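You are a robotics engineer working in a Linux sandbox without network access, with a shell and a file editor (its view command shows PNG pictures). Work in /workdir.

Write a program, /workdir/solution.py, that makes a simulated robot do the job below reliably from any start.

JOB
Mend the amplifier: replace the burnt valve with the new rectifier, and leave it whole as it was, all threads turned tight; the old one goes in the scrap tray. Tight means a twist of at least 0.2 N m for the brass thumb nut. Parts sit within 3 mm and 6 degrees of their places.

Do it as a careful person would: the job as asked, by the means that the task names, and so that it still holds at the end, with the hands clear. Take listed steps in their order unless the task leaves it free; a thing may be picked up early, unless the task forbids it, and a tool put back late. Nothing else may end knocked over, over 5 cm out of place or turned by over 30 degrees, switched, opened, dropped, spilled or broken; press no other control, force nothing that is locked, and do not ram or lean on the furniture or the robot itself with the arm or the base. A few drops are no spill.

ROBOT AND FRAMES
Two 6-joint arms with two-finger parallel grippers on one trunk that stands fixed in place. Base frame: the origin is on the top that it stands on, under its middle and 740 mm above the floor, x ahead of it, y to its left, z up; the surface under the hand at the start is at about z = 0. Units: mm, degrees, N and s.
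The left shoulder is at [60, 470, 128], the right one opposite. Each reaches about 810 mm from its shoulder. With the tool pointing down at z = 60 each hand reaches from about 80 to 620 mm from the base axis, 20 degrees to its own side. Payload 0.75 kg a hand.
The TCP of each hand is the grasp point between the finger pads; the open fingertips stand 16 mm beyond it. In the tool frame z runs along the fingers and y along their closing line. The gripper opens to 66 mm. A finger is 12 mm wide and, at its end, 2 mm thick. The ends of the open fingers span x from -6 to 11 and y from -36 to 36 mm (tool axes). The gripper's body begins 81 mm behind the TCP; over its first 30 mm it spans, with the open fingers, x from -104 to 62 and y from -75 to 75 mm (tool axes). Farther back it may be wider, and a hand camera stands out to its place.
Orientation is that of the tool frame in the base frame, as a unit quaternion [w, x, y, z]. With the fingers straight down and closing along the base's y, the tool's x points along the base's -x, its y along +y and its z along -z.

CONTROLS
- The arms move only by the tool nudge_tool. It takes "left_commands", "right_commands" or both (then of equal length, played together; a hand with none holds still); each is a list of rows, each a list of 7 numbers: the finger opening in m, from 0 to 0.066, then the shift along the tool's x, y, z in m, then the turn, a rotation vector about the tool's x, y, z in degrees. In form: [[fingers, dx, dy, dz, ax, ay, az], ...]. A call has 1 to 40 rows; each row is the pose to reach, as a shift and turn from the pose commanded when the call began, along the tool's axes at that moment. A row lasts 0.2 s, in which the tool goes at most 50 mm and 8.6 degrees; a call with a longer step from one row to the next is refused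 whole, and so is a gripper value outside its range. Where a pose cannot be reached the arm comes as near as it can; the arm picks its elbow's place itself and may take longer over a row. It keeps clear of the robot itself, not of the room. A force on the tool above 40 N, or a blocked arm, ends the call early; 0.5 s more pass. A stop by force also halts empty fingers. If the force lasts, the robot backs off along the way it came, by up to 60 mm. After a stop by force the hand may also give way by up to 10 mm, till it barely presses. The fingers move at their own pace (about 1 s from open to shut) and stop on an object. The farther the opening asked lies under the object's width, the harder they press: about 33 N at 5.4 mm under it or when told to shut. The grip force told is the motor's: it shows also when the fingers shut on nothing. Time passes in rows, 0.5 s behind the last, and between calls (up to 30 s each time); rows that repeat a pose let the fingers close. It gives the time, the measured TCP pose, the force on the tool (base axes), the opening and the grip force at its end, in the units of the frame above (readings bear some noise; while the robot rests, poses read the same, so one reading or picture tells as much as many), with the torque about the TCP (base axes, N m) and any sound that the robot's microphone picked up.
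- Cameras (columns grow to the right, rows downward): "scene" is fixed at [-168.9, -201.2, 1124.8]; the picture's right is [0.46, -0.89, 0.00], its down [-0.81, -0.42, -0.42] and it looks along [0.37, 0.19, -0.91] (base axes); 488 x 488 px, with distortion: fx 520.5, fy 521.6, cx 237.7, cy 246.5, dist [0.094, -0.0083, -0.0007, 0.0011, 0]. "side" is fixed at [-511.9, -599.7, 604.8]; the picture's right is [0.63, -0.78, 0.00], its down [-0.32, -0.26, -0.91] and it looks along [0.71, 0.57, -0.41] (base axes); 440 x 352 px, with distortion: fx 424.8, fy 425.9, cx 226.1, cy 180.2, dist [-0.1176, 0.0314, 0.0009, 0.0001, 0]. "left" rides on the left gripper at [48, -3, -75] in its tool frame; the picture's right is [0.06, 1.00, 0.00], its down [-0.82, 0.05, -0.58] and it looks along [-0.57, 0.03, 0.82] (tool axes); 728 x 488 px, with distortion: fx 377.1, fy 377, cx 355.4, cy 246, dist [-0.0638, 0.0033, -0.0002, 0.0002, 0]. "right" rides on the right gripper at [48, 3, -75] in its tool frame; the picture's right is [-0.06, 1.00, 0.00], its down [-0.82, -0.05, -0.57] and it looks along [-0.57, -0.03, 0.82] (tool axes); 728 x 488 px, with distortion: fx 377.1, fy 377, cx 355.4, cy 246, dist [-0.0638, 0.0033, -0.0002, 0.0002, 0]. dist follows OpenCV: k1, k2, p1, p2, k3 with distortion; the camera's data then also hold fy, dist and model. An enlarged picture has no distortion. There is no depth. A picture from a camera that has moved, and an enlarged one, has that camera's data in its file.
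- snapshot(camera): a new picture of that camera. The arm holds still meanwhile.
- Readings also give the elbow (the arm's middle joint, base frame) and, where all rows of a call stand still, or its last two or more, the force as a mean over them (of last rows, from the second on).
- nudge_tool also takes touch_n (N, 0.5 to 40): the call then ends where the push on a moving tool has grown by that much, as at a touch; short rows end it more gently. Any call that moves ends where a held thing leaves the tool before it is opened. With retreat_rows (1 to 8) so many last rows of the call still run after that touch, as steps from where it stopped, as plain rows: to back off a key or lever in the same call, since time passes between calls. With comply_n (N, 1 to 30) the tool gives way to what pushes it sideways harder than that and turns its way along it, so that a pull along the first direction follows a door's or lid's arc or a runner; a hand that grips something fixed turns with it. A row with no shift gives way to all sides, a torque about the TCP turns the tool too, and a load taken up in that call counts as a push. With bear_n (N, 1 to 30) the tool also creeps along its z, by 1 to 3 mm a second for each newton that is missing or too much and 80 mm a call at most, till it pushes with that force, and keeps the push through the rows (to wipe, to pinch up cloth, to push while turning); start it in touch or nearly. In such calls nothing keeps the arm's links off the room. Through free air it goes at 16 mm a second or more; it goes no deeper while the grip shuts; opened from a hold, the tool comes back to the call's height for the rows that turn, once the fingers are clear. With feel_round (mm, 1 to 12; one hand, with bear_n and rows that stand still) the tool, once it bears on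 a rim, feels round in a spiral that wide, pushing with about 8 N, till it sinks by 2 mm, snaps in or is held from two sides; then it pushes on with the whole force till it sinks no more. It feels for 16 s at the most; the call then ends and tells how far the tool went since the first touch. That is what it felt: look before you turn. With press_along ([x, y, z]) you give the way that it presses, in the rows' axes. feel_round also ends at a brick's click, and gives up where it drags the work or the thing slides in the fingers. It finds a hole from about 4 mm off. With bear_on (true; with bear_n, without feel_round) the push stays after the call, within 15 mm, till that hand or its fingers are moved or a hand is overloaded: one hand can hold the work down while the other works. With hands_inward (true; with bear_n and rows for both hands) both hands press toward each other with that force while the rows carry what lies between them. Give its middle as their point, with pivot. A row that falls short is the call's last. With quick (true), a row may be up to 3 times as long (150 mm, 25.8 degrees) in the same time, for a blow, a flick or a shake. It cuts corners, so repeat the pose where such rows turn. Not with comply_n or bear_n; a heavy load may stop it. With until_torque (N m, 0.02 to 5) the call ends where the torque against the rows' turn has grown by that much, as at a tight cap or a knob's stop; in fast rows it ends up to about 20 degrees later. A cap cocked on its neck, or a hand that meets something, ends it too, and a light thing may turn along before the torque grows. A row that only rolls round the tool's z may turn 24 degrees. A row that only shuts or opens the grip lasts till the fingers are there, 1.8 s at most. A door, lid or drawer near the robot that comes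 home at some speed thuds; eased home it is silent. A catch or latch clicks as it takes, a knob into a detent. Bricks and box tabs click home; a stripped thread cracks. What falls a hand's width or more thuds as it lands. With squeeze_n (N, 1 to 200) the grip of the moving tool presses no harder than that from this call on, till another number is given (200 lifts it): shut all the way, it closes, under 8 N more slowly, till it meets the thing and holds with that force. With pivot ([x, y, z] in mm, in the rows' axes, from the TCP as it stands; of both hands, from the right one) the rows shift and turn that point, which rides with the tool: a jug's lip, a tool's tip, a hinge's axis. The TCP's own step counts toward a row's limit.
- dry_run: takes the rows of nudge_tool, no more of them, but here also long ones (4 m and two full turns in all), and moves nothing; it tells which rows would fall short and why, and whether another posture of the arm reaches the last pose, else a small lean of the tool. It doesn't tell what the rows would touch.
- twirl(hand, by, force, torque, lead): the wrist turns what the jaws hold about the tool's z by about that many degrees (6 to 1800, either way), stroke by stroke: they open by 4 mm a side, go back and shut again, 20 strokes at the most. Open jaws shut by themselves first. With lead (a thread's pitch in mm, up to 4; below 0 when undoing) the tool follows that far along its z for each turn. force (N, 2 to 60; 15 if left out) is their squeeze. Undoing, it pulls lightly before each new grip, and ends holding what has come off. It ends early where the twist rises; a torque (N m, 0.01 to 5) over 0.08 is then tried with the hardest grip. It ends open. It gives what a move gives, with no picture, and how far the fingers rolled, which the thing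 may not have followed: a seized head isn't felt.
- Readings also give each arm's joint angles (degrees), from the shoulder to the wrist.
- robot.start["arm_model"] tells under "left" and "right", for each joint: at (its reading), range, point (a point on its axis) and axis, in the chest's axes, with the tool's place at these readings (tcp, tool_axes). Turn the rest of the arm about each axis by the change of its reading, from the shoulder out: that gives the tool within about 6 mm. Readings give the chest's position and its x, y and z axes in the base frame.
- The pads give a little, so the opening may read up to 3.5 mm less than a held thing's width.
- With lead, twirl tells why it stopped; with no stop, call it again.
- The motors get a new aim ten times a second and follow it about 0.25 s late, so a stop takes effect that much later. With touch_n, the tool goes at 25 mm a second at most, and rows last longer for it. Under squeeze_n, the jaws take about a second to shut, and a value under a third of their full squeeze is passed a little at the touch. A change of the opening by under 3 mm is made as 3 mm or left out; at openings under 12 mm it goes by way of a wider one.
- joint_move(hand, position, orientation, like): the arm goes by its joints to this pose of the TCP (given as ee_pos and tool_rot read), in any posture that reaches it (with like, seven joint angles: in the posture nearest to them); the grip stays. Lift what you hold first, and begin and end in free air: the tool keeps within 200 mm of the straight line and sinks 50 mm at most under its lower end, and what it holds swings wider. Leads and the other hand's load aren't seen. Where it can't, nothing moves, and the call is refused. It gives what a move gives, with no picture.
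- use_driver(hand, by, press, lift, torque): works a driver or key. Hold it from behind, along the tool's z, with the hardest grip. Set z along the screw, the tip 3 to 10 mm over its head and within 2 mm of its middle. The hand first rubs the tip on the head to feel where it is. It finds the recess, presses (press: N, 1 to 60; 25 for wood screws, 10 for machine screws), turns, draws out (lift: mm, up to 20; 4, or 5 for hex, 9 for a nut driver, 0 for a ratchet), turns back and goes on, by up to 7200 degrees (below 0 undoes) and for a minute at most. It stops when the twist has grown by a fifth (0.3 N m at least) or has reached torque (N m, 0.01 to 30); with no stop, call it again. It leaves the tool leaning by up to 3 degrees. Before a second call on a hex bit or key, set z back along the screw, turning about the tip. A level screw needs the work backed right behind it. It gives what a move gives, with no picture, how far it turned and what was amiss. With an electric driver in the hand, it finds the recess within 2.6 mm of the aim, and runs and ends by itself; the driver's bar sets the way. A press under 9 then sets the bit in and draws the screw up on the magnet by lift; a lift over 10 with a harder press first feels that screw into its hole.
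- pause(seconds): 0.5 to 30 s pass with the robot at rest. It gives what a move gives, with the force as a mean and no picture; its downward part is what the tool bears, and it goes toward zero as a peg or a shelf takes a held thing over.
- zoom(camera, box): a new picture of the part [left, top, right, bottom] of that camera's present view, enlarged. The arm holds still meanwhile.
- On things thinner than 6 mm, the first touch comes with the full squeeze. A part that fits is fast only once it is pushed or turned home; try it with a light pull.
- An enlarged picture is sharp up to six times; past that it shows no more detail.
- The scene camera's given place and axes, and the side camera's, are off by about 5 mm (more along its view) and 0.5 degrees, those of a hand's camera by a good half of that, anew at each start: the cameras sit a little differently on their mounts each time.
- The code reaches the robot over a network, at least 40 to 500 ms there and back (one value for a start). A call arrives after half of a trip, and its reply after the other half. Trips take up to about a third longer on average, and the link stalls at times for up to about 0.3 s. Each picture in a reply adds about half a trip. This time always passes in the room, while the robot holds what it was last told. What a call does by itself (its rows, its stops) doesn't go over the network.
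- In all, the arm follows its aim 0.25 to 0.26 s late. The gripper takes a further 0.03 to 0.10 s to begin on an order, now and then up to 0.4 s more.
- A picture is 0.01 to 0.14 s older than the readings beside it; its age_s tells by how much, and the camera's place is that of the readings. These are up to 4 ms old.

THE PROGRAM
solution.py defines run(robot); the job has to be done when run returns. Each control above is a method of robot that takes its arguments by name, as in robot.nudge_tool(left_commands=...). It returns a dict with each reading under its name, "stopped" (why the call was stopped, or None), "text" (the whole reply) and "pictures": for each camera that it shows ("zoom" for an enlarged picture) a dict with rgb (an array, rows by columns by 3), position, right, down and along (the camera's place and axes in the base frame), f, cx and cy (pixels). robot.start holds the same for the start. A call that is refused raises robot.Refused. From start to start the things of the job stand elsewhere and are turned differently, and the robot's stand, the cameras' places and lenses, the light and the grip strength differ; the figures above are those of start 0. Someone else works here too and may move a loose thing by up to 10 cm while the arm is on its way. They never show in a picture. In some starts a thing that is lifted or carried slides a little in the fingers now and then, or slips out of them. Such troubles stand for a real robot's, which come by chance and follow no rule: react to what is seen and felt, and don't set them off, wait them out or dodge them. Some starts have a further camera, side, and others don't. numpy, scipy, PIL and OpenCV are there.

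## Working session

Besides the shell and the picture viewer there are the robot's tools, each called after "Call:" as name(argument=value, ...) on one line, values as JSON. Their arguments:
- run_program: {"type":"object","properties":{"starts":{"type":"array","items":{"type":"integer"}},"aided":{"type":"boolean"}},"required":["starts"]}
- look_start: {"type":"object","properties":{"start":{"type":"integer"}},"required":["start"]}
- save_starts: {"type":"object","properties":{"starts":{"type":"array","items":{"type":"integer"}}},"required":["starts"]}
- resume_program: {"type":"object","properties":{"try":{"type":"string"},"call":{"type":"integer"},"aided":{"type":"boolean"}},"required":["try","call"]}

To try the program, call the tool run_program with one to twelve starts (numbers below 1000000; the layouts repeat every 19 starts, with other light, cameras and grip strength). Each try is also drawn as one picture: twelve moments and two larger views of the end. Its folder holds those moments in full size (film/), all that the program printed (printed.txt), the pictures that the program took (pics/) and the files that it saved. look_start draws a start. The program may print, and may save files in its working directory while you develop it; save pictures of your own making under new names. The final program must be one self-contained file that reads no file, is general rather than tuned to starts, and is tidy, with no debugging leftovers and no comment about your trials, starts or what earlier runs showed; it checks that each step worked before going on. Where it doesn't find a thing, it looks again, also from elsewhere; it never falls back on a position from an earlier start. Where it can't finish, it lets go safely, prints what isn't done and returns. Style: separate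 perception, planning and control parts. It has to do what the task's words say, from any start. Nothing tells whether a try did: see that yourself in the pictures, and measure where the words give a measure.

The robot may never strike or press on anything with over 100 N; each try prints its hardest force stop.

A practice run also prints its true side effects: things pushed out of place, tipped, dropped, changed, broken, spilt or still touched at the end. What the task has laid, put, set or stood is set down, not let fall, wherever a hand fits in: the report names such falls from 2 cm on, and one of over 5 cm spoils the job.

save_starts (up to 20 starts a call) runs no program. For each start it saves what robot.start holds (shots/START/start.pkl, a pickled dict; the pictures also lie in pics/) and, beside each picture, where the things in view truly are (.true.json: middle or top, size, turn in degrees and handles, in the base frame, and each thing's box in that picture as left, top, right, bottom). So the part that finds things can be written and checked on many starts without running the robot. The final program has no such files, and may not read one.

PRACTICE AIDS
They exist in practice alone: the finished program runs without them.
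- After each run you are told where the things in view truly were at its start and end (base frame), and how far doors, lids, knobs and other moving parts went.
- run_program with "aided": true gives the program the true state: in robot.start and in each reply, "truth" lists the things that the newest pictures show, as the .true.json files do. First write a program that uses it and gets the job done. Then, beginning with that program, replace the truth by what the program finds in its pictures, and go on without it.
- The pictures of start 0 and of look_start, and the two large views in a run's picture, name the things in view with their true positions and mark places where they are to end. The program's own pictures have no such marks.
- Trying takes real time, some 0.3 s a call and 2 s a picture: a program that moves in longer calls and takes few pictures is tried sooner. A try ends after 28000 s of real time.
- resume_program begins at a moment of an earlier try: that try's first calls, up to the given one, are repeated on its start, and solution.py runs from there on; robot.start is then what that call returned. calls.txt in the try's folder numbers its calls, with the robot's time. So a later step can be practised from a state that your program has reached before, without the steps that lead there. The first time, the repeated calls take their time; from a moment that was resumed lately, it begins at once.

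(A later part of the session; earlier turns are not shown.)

```bash
cd /workdir && ls -la . src w runs && cat src/00_head.py src/10_vision.py
```

```text
.:
total 72
drwxr-xr-x  8 agent agent  4096 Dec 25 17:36 .
drwxr-xr-x 22 root  root   4096 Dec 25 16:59 ..
drwxr-xr-x  2 agent agent  4096 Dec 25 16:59 pics
drwxr-xr-x  9 agent agent  4096 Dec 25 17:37 runs
drwxr-xr-x 21 agent agent  4096 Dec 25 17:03 shots
-rw-r--r--  1 agent agent 36138 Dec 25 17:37 solution.py
drwxr-xr-x  2 agent agent  4096 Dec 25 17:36 src
drwxr-xr-x  3 agent agent  4096 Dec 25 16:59 start0
drwxr-xr-x  2 agent agent  4096 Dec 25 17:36 w

runs:
total 36
drwxr-xr-x 9 agent agent 4096 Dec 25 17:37 .
drwxr-xr-x 8 agent agent 4096 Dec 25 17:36 ..
drwxr-xr-x 4 agent agent 4096 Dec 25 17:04 002_start0
drwxr-xr-x 4 agent agent 4096 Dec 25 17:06 003_start0
drwxr-xr-x 4 agent agent 4096 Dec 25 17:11 004_start0
drwxr-xr-x 4 agent agent 4096 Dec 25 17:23 005_start14
drwxr-xr-x 4 agent agent 4096 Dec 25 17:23 005_start7
drwxr-xr-x 4 agent agent 4096 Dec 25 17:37 006_start0
drwxr-xr-x 4 agent agent 4096 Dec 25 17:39 007_start0

src:
total 48
drwxr-xr-x 2 agent agent  4096 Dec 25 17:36 .
drwxr-xr-x 8 agent agent  4096 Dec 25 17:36 ..
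-rw-r--r-- 1 agent agent  2604 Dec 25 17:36 00_head.py
-rw-r--r-- 1 agent agent 12886 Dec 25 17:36 10_vision.py
-rw-r--r-- 1 agent agent  2978 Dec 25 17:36 20_models.py
-rw-r--r-- 1 agent agent 13007 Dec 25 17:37 40_arm.py

w:
total 42120
drwxr-xr-x 2 agent agent     4096 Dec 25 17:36 .
drwxr-xr-x 8 agent agent     4096 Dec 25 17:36 ..
-rw-r--r-- 1 agent agent  2723441 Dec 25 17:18 a.png
-rw-r--r-- 1 agent agent 29609928 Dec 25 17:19 b1.pkl
-rw-r--r-- 1 agent agent      399 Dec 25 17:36 build.py
-rw-r--r-- 1 agent agent     1453 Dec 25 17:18 bundle.py
-rw-r--r-- 1 agent agent     3573 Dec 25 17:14 cam.py
-rw-r--r-- 1 agent agent     3570 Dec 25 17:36 dev.py
-rw-r--r-- 1 agent agent     1093 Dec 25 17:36 e.py
-rw-r--r-- 1 agent agent    49207 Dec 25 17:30 err.pkl
-rw-r--r-- 1 agent agent     2396 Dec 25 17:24 fing.py
-rw-r--r-- 1 agent agent     2348 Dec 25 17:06 lib0.py
-rw-r--r-- 1 agent agent  3200186 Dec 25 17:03 m1.png
-rw-r--r-- 1 agent agent  3482925 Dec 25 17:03 m2.png
-rw-r--r-- 1 agent agent  3996594 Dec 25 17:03 m3.png
-rw-r--r-- 1 agent agent      783 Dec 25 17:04 mont.py
-rw-r--r-- 1 agent agent     1952 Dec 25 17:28 mounts.npy
-rw-r--r-- 1 agent agent     1291 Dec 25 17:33 t.py
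-rw-r--r-- 1 agent agent     6113 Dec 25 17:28 trk.py
"""Replace the burnt rectifier valve of an amplifier with two soft, loosely calibrated arms.

Units are mm, degrees, N and N m.  Poses are 4 x 4 matrices.  Unless said otherwise they
are given in the bench frame: it is fixed to the amplifier, with its origin on the mat
under the middle socket, x toward the transformers, y along the valves and z up.
"""
import copy

import cv2
import numpy as np
from scipy.spatial.transform import Rotation


class Trouble(Exception):
    """A step that could not be done."""


# ======================================================================================
# Geometry
# ======================================================================================

EX, EY, EZ = np.eye(3)


def unit(v):
    v = np.asarray(v, float)
    return v / (np.linalg.norm(v, axis=-1, keepdims=True) + 1e-12)


def turn(vector):
    """The rotation matrix of a rotation vector."""
    return cv2.Rodrigues(np.radians(np.asarray(vector, float)))[0]


def turn_vector(matrix):
    return np.degrees(Rotation.from_matrix(matrix).as_rotvec())


def pose(place=(0, 0, 0), axes=None):
    T = np.eye(4)
    T[:3, 3] = place
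    if axes is not None:
        T[:3, :3] = axes
    return T


def step(x):
    """The pose of a shift and a rotation vector."""
    return pose(x[:3], turn(x[3:6]))


def step_of(T):
    return np.r_[T[:3, 3], turn_vector(T[:3, :3])]


def inverse(T):
    return pose(-T[:3, :3].T @ T[:3, 3], T[:3, :3].T)


def carry(T, points):
    return np.asarray(points, float) @ T[:3, :3].T + T[:3, 3]


def shifted(T, by):
    return pose(by) @ T


def spin(angle):
    return pose(axes=turn([0, 0, angle]))


def difference(goal, now):
    """Shift and turn from one pose to another, along the axes they are given in."""
    return np.r_[goal[:3, 3] - now[:3, 3], turn_vector(goal[:3, :3] @ now[:3, :3].T)]


def blend(a, b, share):
    d = difference(b, a) * share
    return pose(a[:3, 3] + d[:3], turn(d[3:]) @ a[:3, :3])


def heading(angle):
    return np.array([np.cos(np.radians(angle)), np.sin(np.radians(angle)), 0.0])


def bearing(v):
    return float(np.degrees(np.arctan2(v[1], v[0])))


def wrap(angle, period=360.0):
    return (angle + period / 2) % period - period / 2


def angle_between(a, b):
    return float(np.degrees(np.arccos(np.clip(unit(a) @ unit(b), -1, 1))))


def hand_pose(place, facing, lean=0.0):
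    """Fingers down and the hand camera looking toward the bearing `facing`.

    With a positive lean the fingertips point ahead, along that bearing.
    """
    return pose(place, turn([0, 0, facing]) @ turn([0, 180 - lean, 0]))


# ======================================================================================
# Perception: cameras and the fit of edge models to pictures
# ======================================================================================

class View:
    """A picture with its lens and its camera's pose; `blind` masks what hides the scene."""

    def __init__(self, picture):
        self.image = np.asarray(picture["rgb"], np.float32)
        self.height, self.width = self.image.shape[:2]
        u, _, v = np.linalg.svd(np.array([picture[k] for k in ("right", "down", "along")], float).T)
        self.pose = pose(picture["position"], u @ v)
        self.focal = np.array([picture["f"], picture.get("fy") or picture["f"]], float)
        self.centre = np.array([picture["cx"], picture["cy"]], float)
        dist = picture.get("dist")
        self.dist = np.zeros(5) if dist is None else np.asarray(dist, float)
        self.blind = np.zeros((self.height, self.width), bool)

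    @property
    def eye(self):
        return self.pose[:3, 3]

    def at(self, new_pose):
        view = copy.copy(self)
        view.pose = new_pose
        return view

    def depth(self, points):
        return (np.asarray(points, float) - self.eye) @ self.pose[:3, 2]

    def pixels(self, points):
        d = (np.asarray(points, float) - self.eye) @ self.pose[:3, :3]
        z = np.maximum(d[..., 2], 1.0)
        x, y = d[..., 0] / z, d[..., 1] / z
        k1, k2, p1, p2 = self.dist[:4]
        r2 = np.minimum(x * x + y * y, 2.0)
        gain = 1 + k1 * r2 + k2 * r2 * r2
        bent = np.stack([x * gain + 2 * p1 * x * y + p2 * (r2 + 2 * x * x),
                         y * gain + 2 * p2 * x * y + p1 * (r2 + 2 * y * y)], -1)
        return bent * self.focal + self.centre

    def rays(self, pixels):
        flat = (np.asarray(pixels, float) - self.centre) / self.focal
        flat = cv2.undistortPoints(flat.reshape(-1, 1, 2), np.eye(3), self.dist).reshape(flat.shape)
        return unit(np.concatenate([flat, np.ones(flat.shape[:-1] + (1,))], -1) @ self.pose[:3, :3].T)

    def on_level(self, pixels, z):
        """Where the rays of these pixels meet the level z."""
        rays = self.rays(pixels)
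        return self.eye + rays * ((z - self.eye[2]) / np.minimum(rays[..., 2], -1e-3))[..., None]

    def shows(self, points, margin=4):
        u = self.pixels(points)
        inside = ((u[..., 0] > margin) & (u[..., 0] < self.width - 1 - margin) & (u[..., 1] > margin)
                  & (u[..., 1] < self.height - 1 - margin) & (self.depth(points) > 20))
        column = np.clip(u[..., 0], 0, self.width - 1).astype(int)
        row = np.clip(u[..., 1], 0, self.height - 1).astype(int)
        return inside & ~self.blind[row, column]

    def outline(self, points, grow=0):
        """A mask of the convex hull of these points in the picture."""
        mask = np.zeros((self.height, self.width), np.uint8)
        hull = cv2.convexHull(np.clip(self.pixels(points), -2e4, 2e4).astype(np.int32))
        cv2.fillConvexPoly(mask, hull, 1)
        if grow:
            cv2.polylines(mask, [hull], True, 1, 2 * int(grow) + 1)
        return mask > 0

    def hide(self, points, grow=4):
        self.blind = self.blind | self.outline(points, grow)

    def colours(self, points):
        return sample(self.image, self.pixels(points))


def sample(image, pixels):
    flat = np.asarray(pixels, np.float32).reshape(-1, 2)
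    count = len(flat)
    flat = np.vstack([flat, np.zeros((-count % 1024, 2), np.float32)]).reshape(-1, 1024, 2)
    values = cv2.remap(image, flat, None, cv2.INTER_LINEAR, borderMode=cv2.BORDER_REPLICATE)
    return values.reshape((-1,) + image.shape[2:])[:count].reshape(np.shape(pixels)[:-1] + image.shape[2:])


# An edge model is an array with a row for each sample: its point, the edge's direction, the
# outward normal and a polarity (1: darker inside, -1: lighter inside, 0: either).

def edge_rows(points, along, outward, polarity):
    points = np.asarray(points, float)
    return np.c_[points, np.broadcast_to(along, points.shape), np.broadcast_to(outward, points.shape),
                 np.full(len(points), float(polarity))]


def line_edges(a, b, outward, polarity, count):
    a, b = np.asarray(a, float), np.asarray(b, float)
    shares = (np.arange(count)[:, None] + 0.5) / count
    return edge_rows(a + shares * (b - a), unit(b - a), outward, polarity)


def ring_edges(centre, radius, polarity=0, count=24):
    out = np.array([heading(a) for a in np.arange(count) * 360.0 / count])
    return edge_rows(np.asarray(centre, float) + radius * out, np.cross(EZ, out), out, polarity)


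def flank_edges(centre, radius, z0, z1, eye, polarity=0, count=8):
    """The two outlines of an upright cylinder."""
    centre = np.array([centre[0], centre[1], 0.0])
    toward = (eye - centre) * [1, 1, 0]
    spread = np.degrees(np.arccos(min(radius / (np.linalg.norm(toward) + 1e-9), 1.0)))
    rows = []
    for sign in (-1, 1):
        out = heading(bearing(toward) + sign * spread)
        foot = centre + radius * out
        rows.append(line_edges(foot + z0 * EZ, foot + z1 * EZ, out, polarity, count))
    return np.vstack(rows)


def box_edges(box, eye, polarity=0, rounding=0.0, spacing=4.0, creases=False):
    """The outline of a box as seen from `eye`, and its near edges if `creases`."""
    corners = np.array(box, float)
    rows = [np.zeros((0, 10))]
    for axis in range(3):
        a, b = [i for i in range(3) if i != axis]
        length = corners[1, axis] - corners[0, axis] - 2 * rounding - 2
        count = int(length / spacing)
        for side_a, side_b in ((0, 0), (0, 1), (1, 0), (1, 1)):
            na, nb = np.eye(3)[a] * (2 * side_a - 1), np.eye(3)[b] * (2 * side_b - 1)
            start = np.zeros(3)
            start[[axis, a, b]] = corners[0, axis] + rounding + 1, corners[side_a, a], corners[side_b, b]
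            facing = int((eye - start) @ na > 0) + int((eye - start) @ nb > 0)
            if count < 1 or facing == 0 or (facing == 2 and not creases):
                continue
            out = unit(na + nb if facing == 2 else np.cross(np.eye(3)[axis], eye - start))
            out *= np.sign(out @ (na + nb))
            if nb[2] >= 0:
                start += rounding * (out - na - nb)
            rows.append(line_edges(start, start + length * np.eye(3)[axis], out, polarity * (facing == 1), count))
    return np.vstack(rows)


def behind(points, eye, boxes, margin=0.8):
    """Which points are hidden from the eye by one of the boxes."""
    hidden = np.zeros(len(points), bool)
    sight = eye - points
    sight = np.where(abs(sight) < 1e-9, 1e-9, sight)
    for low, high in boxes:
        t0, t1 = (np.add(low, margin) - points) / sight, (np.subtract(high, margin) - points) / sight
        enter, leave = np.minimum(t0, t1).max(1), np.maximum(t0, t1).min(1)
        hidden |= (enter < leave) & (leave > 0) & (enter < 1)
    return hidden


def seen_edges(view, model, T):
    """The samples of a model at pose T that a view shows, with their pixels and normals."""
    local = view.at(inverse(T) @ view.pose)
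    rows, boxes = model(local.eye)
    rows = rows[local.shows(rows[:, :3]) & ~behind(rows[:, :3], local.eye, boxes)]
    pixels = local.pixels(rows[:, :3])
    along = unit(local.pixels(rows[:, :3] + 0.1 * rows[:, 3:6]) - pixels)
    normals = np.c_[along[:, 1], -along[:, 0]]
    outward = local.pixels(rows[:, :3] + 0.1 * rows[:, 6:9]) - pixels
    normals *= np.where((outward * normals).sum(1) < 0, -1, 1)[:, None]
    return rows, pixels, normals


def nearest_edges(image, pixels, normals, polarity, reach):
    """How far along each normal the likeliest edge lies, and a weight for its contrast."""
    offsets = np.arange(-reach - 1, reach + 1.01)
    along = np.c_[-normals[:, 1], normals[:, 0]]
    line = pixels[:, None] + offsets[None, :, None] * normals[:, None]
    profile = sum(sample(image, line + k * along[:, None]) for k in (-1.5, 0, 1.5)) / 3
    slope, offsets = (profile[:, 2:] - profile[:, :-2]) / 2, offsets[1:-1]
    size = np.where(polarity[:, None] * slope.mean(2) < 0, 0, np.sqrt((slope ** 2).mean(2)))
    contrast = size / np.sqrt(profile[:, 1:-1].mean(2) + 12)
    peak = np.zeros(size.shape, bool)
    peak[:, 1:-1] = (size[:, 1:-1] >= size[:, :-2]) & (size[:, 1:-1] > size[:, 2:])
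    merit = peak * np.minimum(contrast, 1 + 0.2 * contrast) * np.exp(-0.5 * (offsets / (0.8 * reach)) ** 2)
    n, i = np.arange(len(pixels)), merit.argmax(1).clip(1, len(offsets) - 2)
    before, top, after = size[n, i - 1], size[n, i], size[n, i + 1]
    fine = np.clip(0.5 * (before - after) / np.minimum(before - 2 * top + after, -1e-6), -0.5, 0.5)
    return offsets[i] + fine, peak[n, i] * np.clip((contrast[n, i] - 0.15) / 0.4, 0, 1)


class Fit:
    """Parameters that lay a model on pictures; `support` is the share of samples on an edge."""

    def __init__(self, x, cov, support=0.0, count=0):
        self.x, self.cov, self.support, self.count = x, cov, support, count

    def good(self, support=0.55, count=25):
        return self.support >= support and self.count >= count


def fit_edges(views, model, place, spread, reaches, start=None):
    """Find x so that the model at the pose place(x) lies on the edges of the views.

    `spread` holds the standard deviations (or the covariance) of x about zero, and
    `reaches` how many pixels far each round looks.
    """
    spread = np.asarray(spread, float)
    prior = np.linalg.inv(spread) if spread.ndim == 2 else np.diag(spread ** -2.0)
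    x = np.zeros(len(prior)) if start is None else np.array(start, float)
    for reach in reaches:
        found = []
        for view in views:
            rows, pixels, normals = seen_edges(view, model, place(x))
            if len(rows):
                offsets, weights = nearest_edges(view.image, pixels, normals, rows[:, 9], reach)
                found.append((view, rows[:, :3], pixels + offsets[:, None] * normals, normals, weights))
        if not found:
            return Fit(x, np.linalg.inv(prior))

        def misses(x):
            T = place(x)
            return np.concatenate([((goal - view.pixels(carry(T, points))) * normals).sum(1)
                                   for view, points, goal, normals, _ in found])

        weights, scale = np.concatenate([f[4] for f in found]), max(0.5, reach / 5)
        for _ in range(3):
            miss = misses(x)
            slopes = np.stack([(miss - misses(x + 0.01 * e)) / 0.01 for e in np.eye(len(x))], 1)
            w = weights / (scale ** 2 + miss ** 2) / 4
            normal = slopes.T @ (slopes * w[:, None]) + prior
            x = x + np.linalg.solve(normal, slopes.T @ (w * miss) - prior @ x)
    on_edge = (abs(misses(x)) < max(1.0, reaches[-1] / 3)) & (weights > 0.3)
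    return Fit(x, np.linalg.inv(normal), float(on_edge.mean()), int(on_edge.sum()))


class Slopes:
    """Smoothed colour gradients of a view, to score many placements of a model at once."""

    def __init__(self, view, blur):
        self.view = view
        smooth = cv2.GaussianBlur(np.sqrt(view.image + 8), (0, 0), blur) * (blur / 2.5)
        self.gx, self.gy = cv2.Sobel(smooth, -1, 1, 0) / 8, cv2.Sobel(smooth, -1, 0, 1) / 8
        for g in (self.gx, self.gy):
            g[view.blind] = 0
            g[[0, -1]] = 0
            g[:, [0, -1]] = 0

    def score(self, pixels, normals, polarity):
        column = np.clip(pixels[..., 0] + 0.5, 0, self.view.width - 1).astype(int)
        row = np.clip(pixels[..., 1] + 0.5, 0, self.view.height - 1).astype(int)
        gx, gy = self.gx[row, column], self.gy[row, column]
        nx, ny = normals[:, 0, None].astype(np.float32), normals[:, 1, None].astype(np.float32)
        across, along = gx * nx + gy * ny, gx * ny - gy * nx
        size = np.sqrt((across ** 2).mean(-1)) * (across.mean(-1) * polarity >= 0)
        return np.clip((size - 2 * np.sqrt((along ** 2).mean(-1))) / 0.15, 0, 1).mean(-1)


def search_camera_turn(view, model, span=10.0, roll=8.0):
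    """The turn of a camera, about its own axes, that best lays a model on its picture."""
    rows, _, normals = seen_edges(view, model, np.eye(4))
    if len(rows) < 20:
        return np.zeros(3)
    every = len(rows) // 200 + 1
    rows, normals = rows[::every], normals[::every]
    slopes, local = Slopes(view, 2.5), view.at(np.eye(4))
    points = carry(inverse(view.pose), rows[:, :3])
    tilts = np.arange(-span, span + 0.01, np.degrees(4 / view.focal[0]))
    best = (-1.0, np.zeros(3))
    for twist in np.arange(-roll, roll + 0.01, 2.0):
        turns = np.array([(a, b, twist) for a in tilts for b in tilts])
        moved = points @ Rotation.from_rotvec(np.radians(turns)).as_matrix()
        scores = slopes.score(local.pixels(moved), normals, rows[:, 9])
        if scores.max() > best[0]:
            best = (scores.max(), turns[scores.argmax()])
    return best[1]
```

```bash
cd /workdir && cat src/20_models.py src/40_arm.py && cat w/dev.py w/build.py w/e.py
```

```text
# ======================================================================================
# Perception: the shapes of the things
# ======================================================================================

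DECK_Z = 50.0
STUD_Y = 112.0
NUT_RADIUS, NUT_HEIGHT, NUT_SEAT_Z = 13.0, 13.0, 53.0
CHASSIS = ((-45, -140, 8), (125, 140, DECK_Z))
CAGE = ((-26.8, -74.7, DECK_Z), (26.8, 74.7, 156))
FLANGES = [((-16, -126.8, DECK_Z), (16, -74.7, 53)), ((-16, 74.7, DECK_Z), (16, 126.8, 53))]
CORES = [((78.2, -112.8, DECK_Z), (105.9, -37.1, 112)), ((78.2, 37.1, DECK_Z), (105.9, 112.8, 112))]
BELLS = [((66, -107, 49), (119, -43, 107)), ((66, 43, 49), (119, 107, 107))]
CAPACITOR = ((79, -16, DECK_Z), (111, 16, 108))


def box_corners(box):
    return np.array([(x, y, z) for x in (box[0][0], box[1][0]) for y in (box[0][1], box[1][1])
                     for z in (box[0][2], box[1][2])], float)


def cage_model(eye):
    rows = [box_edges(CAGE, eye, 1, spacing=3)]
    for flange in FLANGES:
        edges = box_edges(flange, eye, 1, spacing=2)
        rows.append(edges[abs(edges[:, 1]) > CAGE[1][1] + 1])
    return np.vstack(rows), [CAGE] + FLANGES


class Amplifier:
    """The amplifier with the parts that are on it at present."""

    def __init__(self):
        self.caged = True
        self.nuts = {1: NUT_SEAT_Z, -1: NUT_SEAT_Z}
        self.valves = {-1, 0, 1}

    def __call__(self, eye):
        rows = [box_edges(CHASSIS, eye, 0, 2.0, 5.0, True), ring_edges((95, 0, 109.6), 16.4)]
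        rows += [box_edges(core, eye, 1) for core in CORES]
        boxes = [((-44, -139, 0), (124, 139, 49.5)), CAPACITOR] + CORES + BELLS
        if self.caged:
            edges, solids = cage_model(eye)
            rows.append(edges)
            boxes += solids
        for end, z in self.nuts.items():
            boxes.append(((-13, end * STUD_Y - 13, z), (13, end * STUD_Y + 13, z + NUT_HEIGHT)))
        return np.vstack(rows), boxes


def finger_model(opening):
    """The outlines of both fingers that a hand camera sees, in the tool frame."""
    rows = []
    for sign in (-1, 1):
        def at(x, y, z):
            return np.array([x, sign * (y + opening / 2), z])
        inward = -sign * EY
        rows += [line_edges(at(8.4, 0, 16), at(0.6, -0.08, 16), inward, 1, 8),
                 line_edges(at(-1.4, 0.05, 14.8), at(-21.6, 5.7, -40), inward, 1, 25),
                 line_edges(at(9.6, 0.1, 15.3), at(16.5, 15.9, -20), EX, 1, 20)]
    rows = np.vstack(rows)
    return lambda eye: (rows, [])


def finger_hulls(opening):
    blade = [(10.5, 0, 16), (-1, 0, 16), (-1, 2, 16), (10, 2, 16), (-22, 5, -40), (-21, 24, -40),
             (21, 24, -40), (23, 2, -42)]
    root = [(23, 2, -42), (33, 2, -53), (35, 28, -56), (21, 24, -40), (-22, 5, -40), (-27, 6, -56),
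            (-27, 28, -56), (20, 2, -62), (20, 28, -62)]
    return [(np.array(part, float) + [0, opening / 2, 0]) * [1, sign, 1]
            for part in (blade, root) for sign in (-1, 1)]


# ======================================================================================
# Control: one arm
# ======================================================================================

OPEN = 66.0
JOINTS = [0, 1, 3, 4, 5, 6]
STIFFNESS = np.radians([43.0, 265.0, 227.0, 10.4, 37.1, 10.4])  # N m per degree
USUAL_PLAY = np.array([0.35, 0.4, 0.5, 0.1, 0.15, 0.35])  # how far a moving joint trails its aim


class Chain:
    """The kinematics that the robot reports for an arm, in the base frame."""

    def __init__(self, model, chest):
        self.chest = chest
        self.zero = np.array(model["at"], float)[JOINTS]
        self.limits = np.array(model["range"], float)[JOINTS]
        self.axes = unit(np.array(model["axis"], float)[JOINTS])
        self.points = np.array(model["point"], float)[JOINTS]
        u, _, v = np.linalg.svd(np.array(model["tool_axes"], float).T)
        self.tool = pose(model["tcp"], u @ v)

    def frames(self, q):
        """The tool's pose, and each joint's axis and a point on it."""
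        T, axes, points = self.chest, [], []
        for axis, point, angle in zip(self.axes, self.points, q - self.zero):
            axes.append(T[:3, :3] @ axis)
            points.append(T[:3, :3] @ point + T[:3, 3])
            R = turn(axis * angle)
            T = T @ pose(point - R @ point, R)
        return T @ self.tool, np.array(axes), np.array(points)

    def forward(self, q):
        return self.frames(q)[0]

    def motion(self, q):
        """The tool's pose, and its shift and turn for a degree of each joint."""
        T, axes, points = self.frames(q)
        return T, np.vstack([np.radians(np.cross(axes, T[:3, 3] - points)).T, axes.T])

    def solve(self, goal, seed):
        """The joint angles near the seed that reach the goal, or None."""
        q, weight = np.array(seed, float), np.array([1, 1, 1, 3, 3, 3.0])
        for _ in range(25):
            T, J = self.motion(q)
            miss = difference(goal, T) * weight
            if abs(miss).max() < 0.01:
                return q
            J = J * weight[:, None]
            change = np.linalg.solve(J.T @ J + 1e-3 * np.eye(6), J.T @ miss)
            q += change * min(1.0, 25 / abs(change).max())
        return None

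    def room(self, q):
        """How many degrees the posture is from a joint's stop, a straight elbow or a straight wrist."""
        return min((q - self.limits[:, 0]).min(), (self.limits[:, 1] - q).min(), q[2] - 18, q[4] - 8)


class Arm:
    """An arm that learns from its camera where its hand truly is, and moves by that.

    The true pose is  base @ forward(q + offsets) @ tool.  A Kalman filter keeps the 18
    numbers of offsets, base and tool.  `lag` is how far each joint trails its command.
    """

    def __init__(self, robot, side, start):
        self.robot, self.side = robot, side
        self.end = 1 if side == "left" else -1
        chest = pose(start["chest position"], np.array(start["chest axes"], float).T)
        self.chain = Chain(start["arm_model"][side], chest)
        self.read(start)
        self.opening = OPEN
        self.mount = inverse(self.read_pose) @ View(start["pictures"][side]).pose
        self.bench = np.eye(4)
        self.errors = np.zeros(18)
        self.cov = np.diag(np.array([1.2, 1, 1, 2.5, 2, 2.5, 10, 10, 3, 0.6, 0.6, 2, 1, 1, 1, 0.3, 0.3, 0.3]) ** 2)
        self.play, self.lag = USUAL_PLAY.copy(), np.zeros(6)

    # ---- readings and the true pose

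    def read(self, reply):
        w, x, y, z = reply[self.side + "_tool_rot"]
        self.read_pose = pose(reply[self.side + "_ee_pos"], Rotation.from_quat([x, y, z, w]).as_matrix())
        rough = np.array(reply[self.side + "_joint angles"], float)[JOINTS]
        T, J = self.chain.motion(rough)
        weight = np.array([1, 1, 1, 0.5, 0.5, 0.5])
        J, miss = J * weight[:, None], difference(self.read_pose, T) * weight
        self.q = rough + np.linalg.solve(J.T @ J + np.eye(6), J.T @ miss)
        self.force = np.array(reply[self.side + "_force"], float)
        self.torque = np.array(reply[self.side + "_ft_torque"], float)
        self.width = float(reply[self.side + "_grip_width"])
        self.grip_force = float(reply[self.side + "_gripper_force"])
        self.stopped, self.text = reply.get("stopped"), reply.get("text", "")

    def base(self, errors):
        foot = pose(carry(self.chain.chest, self.chain.points[0]))
        return inverse(self.bench) @ foot @ step(errors[6:12]) @ inverse(foot)

    def true_pose(self, q, errors=None):
        errors = self.errors if errors is None else errors
        return self.base(errors) @ self.chain.forward(q + errors[:6]) @ step(errors[12:])

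    @property
    def pose(self):
        return self.true_pose(self.q)

    @property
    def place(self):
        return self.pose[:3, 3]

    @property
    def shoulder(self):
        return carry(self.base(self.errors) @ self.chain.chest, self.chain.points[1])

    def joints_for(self, goal, seed):
        flange = inverse(self.base(self.errors)) @ goal @ inverse(step(self.errors[12:]))
        q = self.chain.solve(flange, seed + self.errors[:6])
        return None if q is None else q - self.errors[:6]

    # ---- the hand camera

    def view(self, picture):
        view = View(picture).at(self.mount)
        for hull in finger_hulls(max(self.width, 0.0)):
            view.hide(hull, 5 * view.focal[0] / 377)
        return view.at(self.pose @ self.mount)

    def picture(self):
        return self.robot.snapshot(camera=self.side)["pictures"][self.side]

    def look(self):
        self.last_view = self.view(self.picture())
        return self.last_view

    def look_closely(self, point, radius):
        """An enlarged view of what lies within `radius` of a point."""
        whole = self.last_view.at(self.pose @ self.mount)
        middle = whole.pixels(point)
        half = max(radius * whole.focal[0] / max(whole.depth(point), 20.0), whole.height / 12)
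        half = min(half, whole.height / 2) * np.array([whole.width / whole.height, 1])
        middle = np.clip(middle, half, np.array([whole.width, whole.height]) - half)
        box = [int(round(v)) for v in np.r_[middle - half, middle + half]]
        return self.view(self.robot.zoom(camera=self.side, box=box)["pictures"]["zoom"])

    def calibrate_mount(self, pictures):
        """Find how the camera truly sits, from the open fingers in its pictures."""
        views = [View(picture).at(self.mount) for picture in pictures]
        fit = fit_edges(views, finger_model(OPEN + 0.05), lambda x: self.mount @ inverse(self.mount @ step(x)),
                        [2.5, 2.5, 3.5, 0.25, 0.25, 0.25], (28, 20, 14, 8, 5, 3, 2))
        if fit.good(0.6):
            self.mount = self.mount @ step(fit.x)
        return fit.good(0.6)

    def camera_slopes(self):
        back = inverse(self.pose @ self.mount)
        return np.stack([step_of(back @ self.true_pose(self.q, self.errors + 0.01 * e) @ self.mount) / 0.01
                         for e in np.eye(18)], 1)

    def sight(self, model, view=None):
        """Correct the hand's pose by how the amplifier looks; gives the view, or None if it fails."""
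        view = self.look() if view is None else view
        drift = np.array([0.02, 0.03, 0.03, 0.06, 0.06, 0.08] + [0.1] * 3 + [0] * 3 + [0.05] * 3 + [0] * 3)
        self.cov = self.cov + np.diag(drift ** 2)
        H, camera = self.camera_slopes(), view.pose
        doubt = H @ self.cov @ H.T
        loose = doubt + np.diag([1.5, 1.5, 1.5, 0.5, 0.5, 0.5]) ** 2

        def place(x):
            return camera @ inverse(camera @ step(x))

        fit = None
        if np.sqrt(np.trace(doubt[3:, 3:])) < 1.5:
            fit = fit_edges([view], model, place, loose, (9, 5, 3, 2))
        if fit is None or not fit.good():
            start = np.r_[0, 0, 0, search_camera_turn(view, model)]
            fit = fit_edges([view], model, place, 4 * loose + np.eye(6), (16, 12, 8, 5, 3, 2), start)
        self.last_fit = fit
        if not fit.good(count=50):
            return None
        noise = fit.cov + np.diag([0.1, 0.1, 0.1, 0.03, 0.03, 0.03]) ** 2
        gain = self.cov @ H.T @ np.linalg.inv(doubt + noise)
        before, seen = self.errors.copy(), camera @ step(fit.x)
        for _ in range(3):
            miss = step_of(inverse(self.pose @ self.mount) @ seen)
            self.errors = before + gain @ (miss + H @ (self.errors - before))
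        self.cov = self.cov - gain @ H @ self.cov
        return view.at(self.pose @ self.mount)

    # ---- moves

    def command(self, steps, openings, **options):
        """One call of rows: each a step from the present command, with an opening."""
        rows = [[float(v) for v in np.r_[np.clip(opening, 0, OPEN) / 1000, x[:3] / 1000, x[3:]]]
                for x, opening in zip(steps, openings)]
        self.read(self.robot.nudge_tool(**{self.side + "_commands": rows}, **options))
        self.opening = openings[-1]

    def send(self, aims, opening, **options):
        """Command the joints through these aims, with as many rows as the row limits ask for."""
        last = self.chain.forward(self.q + self.lag)
        back, steps = inverse(last), []
        for aim in map(self.chain.forward, aims):
            d = difference(aim, last)
            count = int(max(np.linalg.norm(d[:3]) / 48, np.linalg.norm(d[3:]) / 8.3)) + 1
            steps += [step_of(back @ blend(last, aim, (i + 1) / count)) for i in range(count)]
            last = aim
        self.command(steps, [opening] * len(steps), **options)
        self.lag = np.zeros(6) if self.stopped else aims[-1] - self.q

    def route(self, goals, pace, swing, seed=None):
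        """Joint angles, a row apart, along straight lines through the goals; None if out of reach."""
        q = self.q if seed is None else seed
        now, path = self.true_pose(q), []
        for goal in goals:
            d = difference(goal, now)
            count = int(np.ceil(max(np.linalg.norm(d[:3]) / pace, np.linalg.norm(d[3:]) / swing, 1e-3)))
            for i in range(count):
                q, before = self.joints_for(blend(now, goal, (i + 1) / count), q), q
                if q is None or self.chain.room(q) < 0 or abs(q - before).max() > 40:
                    return None
                path.append(q)
            now = goal
        return path

    def lead(self, path):
        """Aims that lead each joint by its play, so that the hand keeps to the path."""
        aims, lag, q = [], self.lag.copy(), self.q
        for goal in path:
            lag = np.where(abs(goal - q) > 0.025, np.sign(goal - q) * self.play, lag)
            aims.append(goal + lag)
            q = goal
        return aims, lag

    def follow(self, path, opening=None, **options):
        """Run along a path of joint angles in free air; False if the hand was stopped."""
        opening = self.opening if opening is None else opening
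        while path:
            count = min(len(path), 18)
            part, path = path[:count], path[count:]
            aims, lag = self.lead(part)
            first, was = self.q, self.lag
            self.send(aims, opening, **options)
            if self.stopped:
                return False
            self.note_play(self.q - first, was, lag, abs(part[-1] - first).max() < 3)
        return True

    def note_play(self, moved, was, meant, short):
        """Keep track of each joint's play: a joint that has just moved trails by all of it."""
        if not short:
            self.lag = meant
            return
        moving = (abs(moved) > 0.08) & (moved * meant > 0)
        reversed_ = moving & (was * meant < 0)
        self.play = np.where(reversed_, self.play + 0.3 * (self.lag * np.sign(meant) - self.play), self.play)
        self.play = np.clip(np.where(moving, self.play, np.maximum(self.play, abs(self.lag))),
                            0.4 * USUAL_PLAY, 3 * USUAL_PLAY)
        self.lag = np.where(moving, np.sign(meant) * self.play, np.clip(self.lag, -self.play, self.play))

    def move(self, *goals, pace=35.0, swing=7.0, opening=None, **options):
        path = self.route(goals, pace, swing)
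        if path is None:
            raise Trouble(f"the {self.side} arm cannot reach {np.round(goals[-1][:3, 3])}")
        return self.follow(path, opening, **options)

    def settle(self, goal, within=0.5, tries=6):
        """Close in on a pose by small steps; gives the distance left."""
        for _ in range(tries):
            d = difference(goal, self.pose)
            if np.linalg.norm(d[:3]) < within and np.linalg.norm(d[3:]) < 0.3 + within:
                break
            self.move(goal, pace=10.0)
        return float(np.linalg.norm(goal[:3, 3] - self.place))

    def grip(self, opening, squeeze=None):
        options = {} if squeeze is None else {"squeeze_n": squeeze}
        lag = self.lag
        self.send([self.q + lag] * 2, opening, **options)
        self.lag = np.clip(self.lag, -self.play, self.play)
        return self.width


# ---------------- dev harness
import pickle, base64, zlib, time
np.set_printoptions(precision=2,suppress=True,linewidth=170)
class Spy:
    def __init__(s,robot): s.r=robot; s.start=robot.start; s.Refused=robot.Refused; s.n=0; s.truth={}; s.clock=0; s.note(robot.start)
    def note(s,r):
        for t in r.get('truth') or []:
            n=t['name']
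            if n=='brass thumb nut': n='nut%+d'%(1 if t['centre'][1]>s.mid() else -1)
            s.truth[n]=t
        s.clock=r.get('clock',s.clock); s.last=r
    def mid(s): return s.truth['valve stand']['centre'][1]-230 if 'valve stand' in s.truth else 10
    def __getattr__(s,name):
        if name.startswith('__'): raise AttributeError(name)
        def call(**kw):
            r=getattr(s.r,name)(**kw); s.n+=1; s.note(r); return r
        return call
class _P(pickle.Pickler):
    def persistent_id(s,o): return 'robot' if isinstance(o,Spy) else None
    def reducer_override(s,o):
        if isinstance(o,View):
            d=dict(o.__dict__); d['image']=None; d['blind']=None; return (_mk,('View',),d)
        if type(o).__module__==View.__module__ and not isinstance(o,type) and type(o).__name__ in globals(): return (_mk_,(type(o).__name__,),o.__dict__)
        return NotImplemented
def _mk(n): return object.__new__(globals()[n])
_mk_=_mk
def _enc(o,memo):
    if isinstance(o,Spy): return ('@robot',)
    if type(o).__name__ in globals() and hasattr(o,'__dict__') and not isinstance(o,type):
        if id(o) in memo: return ('@ref',id(o))
        memo[id(o)]=1; d=dict(o.__dict__)
        if isinstance(o,View): d['image']=None; d['blind']=None
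        return ('@obj',id(o),type(o).__name__,_enc(d,memo))
    if isinstance(o,dict): return {k:_enc(v,memo) for k,v in o.items()}
    if isinstance(o,list): return [_enc(v,memo) for v in o]
    if isinstance(o,tuple): return ('@tuple',[_enc(v,memo) for v in o])
    return o
def _dec(o,robot,memo):
    if isinstance(o,tuple):
        if o[0]=='@robot': return robot
        if o[0]=='@ref': return memo[o[1]]
        if o[0]=='@tuple': return tuple(_dec(v,robot,memo) for v in o[1])
        x=memo[o[1]]=_mk(o[2]); x.__dict__.update(_dec(o[3],robot,memo)); return x
    if isinstance(o,dict): return {k:_dec(v,robot,memo) for k,v in o.items()}
    if isinstance(o,list): return [_dec(v,robot,memo) for v in o]
    return o
def save(name,obj,robot):
    pickle.dump((robot.n,robot.truth,_enc(obj,{})),open(name+'.pkl','wb')); print('SAVED',name,'call',robot.n,'clock',robot.clock)
def restore(robot):
    n,t,o=pickle.loads(zlib.decompress(base64.b64decode(STATE))); robot.n=n; robot.truth={**t,**robot.truth}; return _dec(o,robot,{})
def show(a,tag=''):
    T=a.pose; print('%4d'%a.robot.n,tag,a.side[0],T[:3,3],'z',(T[:2,2]*57.3).round(1),'face %.1f'%bearing(-T[:3,0]),'F',a.force,'T',a.torque,'w',a.width,'gf',a.grip_force,a.stopped or '')
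def extra(a): return [l for l in a.text.split('\n') if not l.startswith(('left_','right_','chest','clock','left joints','right joints'))]
def tr(robot,name):
    t=robot.truth.get(name); return None if t is None else (t['centre'],t['yaw'],t['tilt'],t['foot_top_z'])
def fixed_zoom(robot,cam,P,half,start):
    v=View({**start[cam],'rgb':np.zeros(start[cam]['shape'],np.uint8)}); u=v.pixels(P); h=half*v.focal[0]/v.depth(P); hh=np.array([h*v.width/v.height,h]); u=np.clip(u,hh,[v.width,v.height]-hh)
    return robot.zoom(camera=cam,box=[int(x) for x in np.r_[u-hh,u+hh]])
def cams(robot): return {k:{**{a:b for a,b in p.items() if a!='rgb'},'shape':p['rgb'].shape} for k,p in robot.start['pictures'].items()}
import sys,glob,base64,zlib,pickle
src=''.join(open(f).read() for f in sorted(glob.glob('/workdir/src/*.py')))
if len(sys.argv)>1:
    src+=open('/workdir/w/dev.py').read()
    if len(sys.argv)>2: src+='\nSTATE=%r\n'%base64.b64encode(zlib.compress(open(sys.argv[2],'rb').read()))
    src+=open(sys.argv[1]).read()
open('/workdir/solution.py','w').write(src.rstrip()+'\n')
import ast; ast.parse(src)
def run(robot):
    robot=Spy(robot); A=np.array(robot.truth['valve cage']['centre'])*[1,1,0]; amp=Amplifier(); C=cams(robot)
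    arms=[Arm(robot,s,robot.start) for s in('left','right')]
    for a in arms:
        e=a.end; a.bench=pose(A); f=-90*e
        a.move(hand_pose([0,e*240,260],f)); pic=a.picture()
        print('mount',a.calibrate_mount([pic,robot.start['pictures'][a.side]]),a.mount[:3,3])
        for T in(None,hand_pose([0,e*190,190],f),hand_pose([20,e*120,230],f+e*40,-15),hand_pose([0,e*112,125],f)):
            if T is not None: a.move(T)
            b=a.pose; v=a.sight(amp); print(v is not None,'%.2f'%a.last_fit.support,a.last_fit.count,difference(a.pose,b))
        for T in(hand_pose([0,e*112,110],f),hand_pose([2,e*112,110],f),hand_pose([0,e*114,110],f),hand_pose([0,e*112,100],f)):
            a.move(T,pace=10); n=robot.n; d0=difference(T,a.pose); d=a.settle(T,0.4); print('settle',d0,robot.n-n,'%.2f'%d,a.play)
        b=a.pose; v=a.sight(amp); print(v is not None,'%.2f'%a.last_fit.support,a.last_fit.count,difference(a.pose,b))
    save('s1',(A,amp,arms,C),robot)
```

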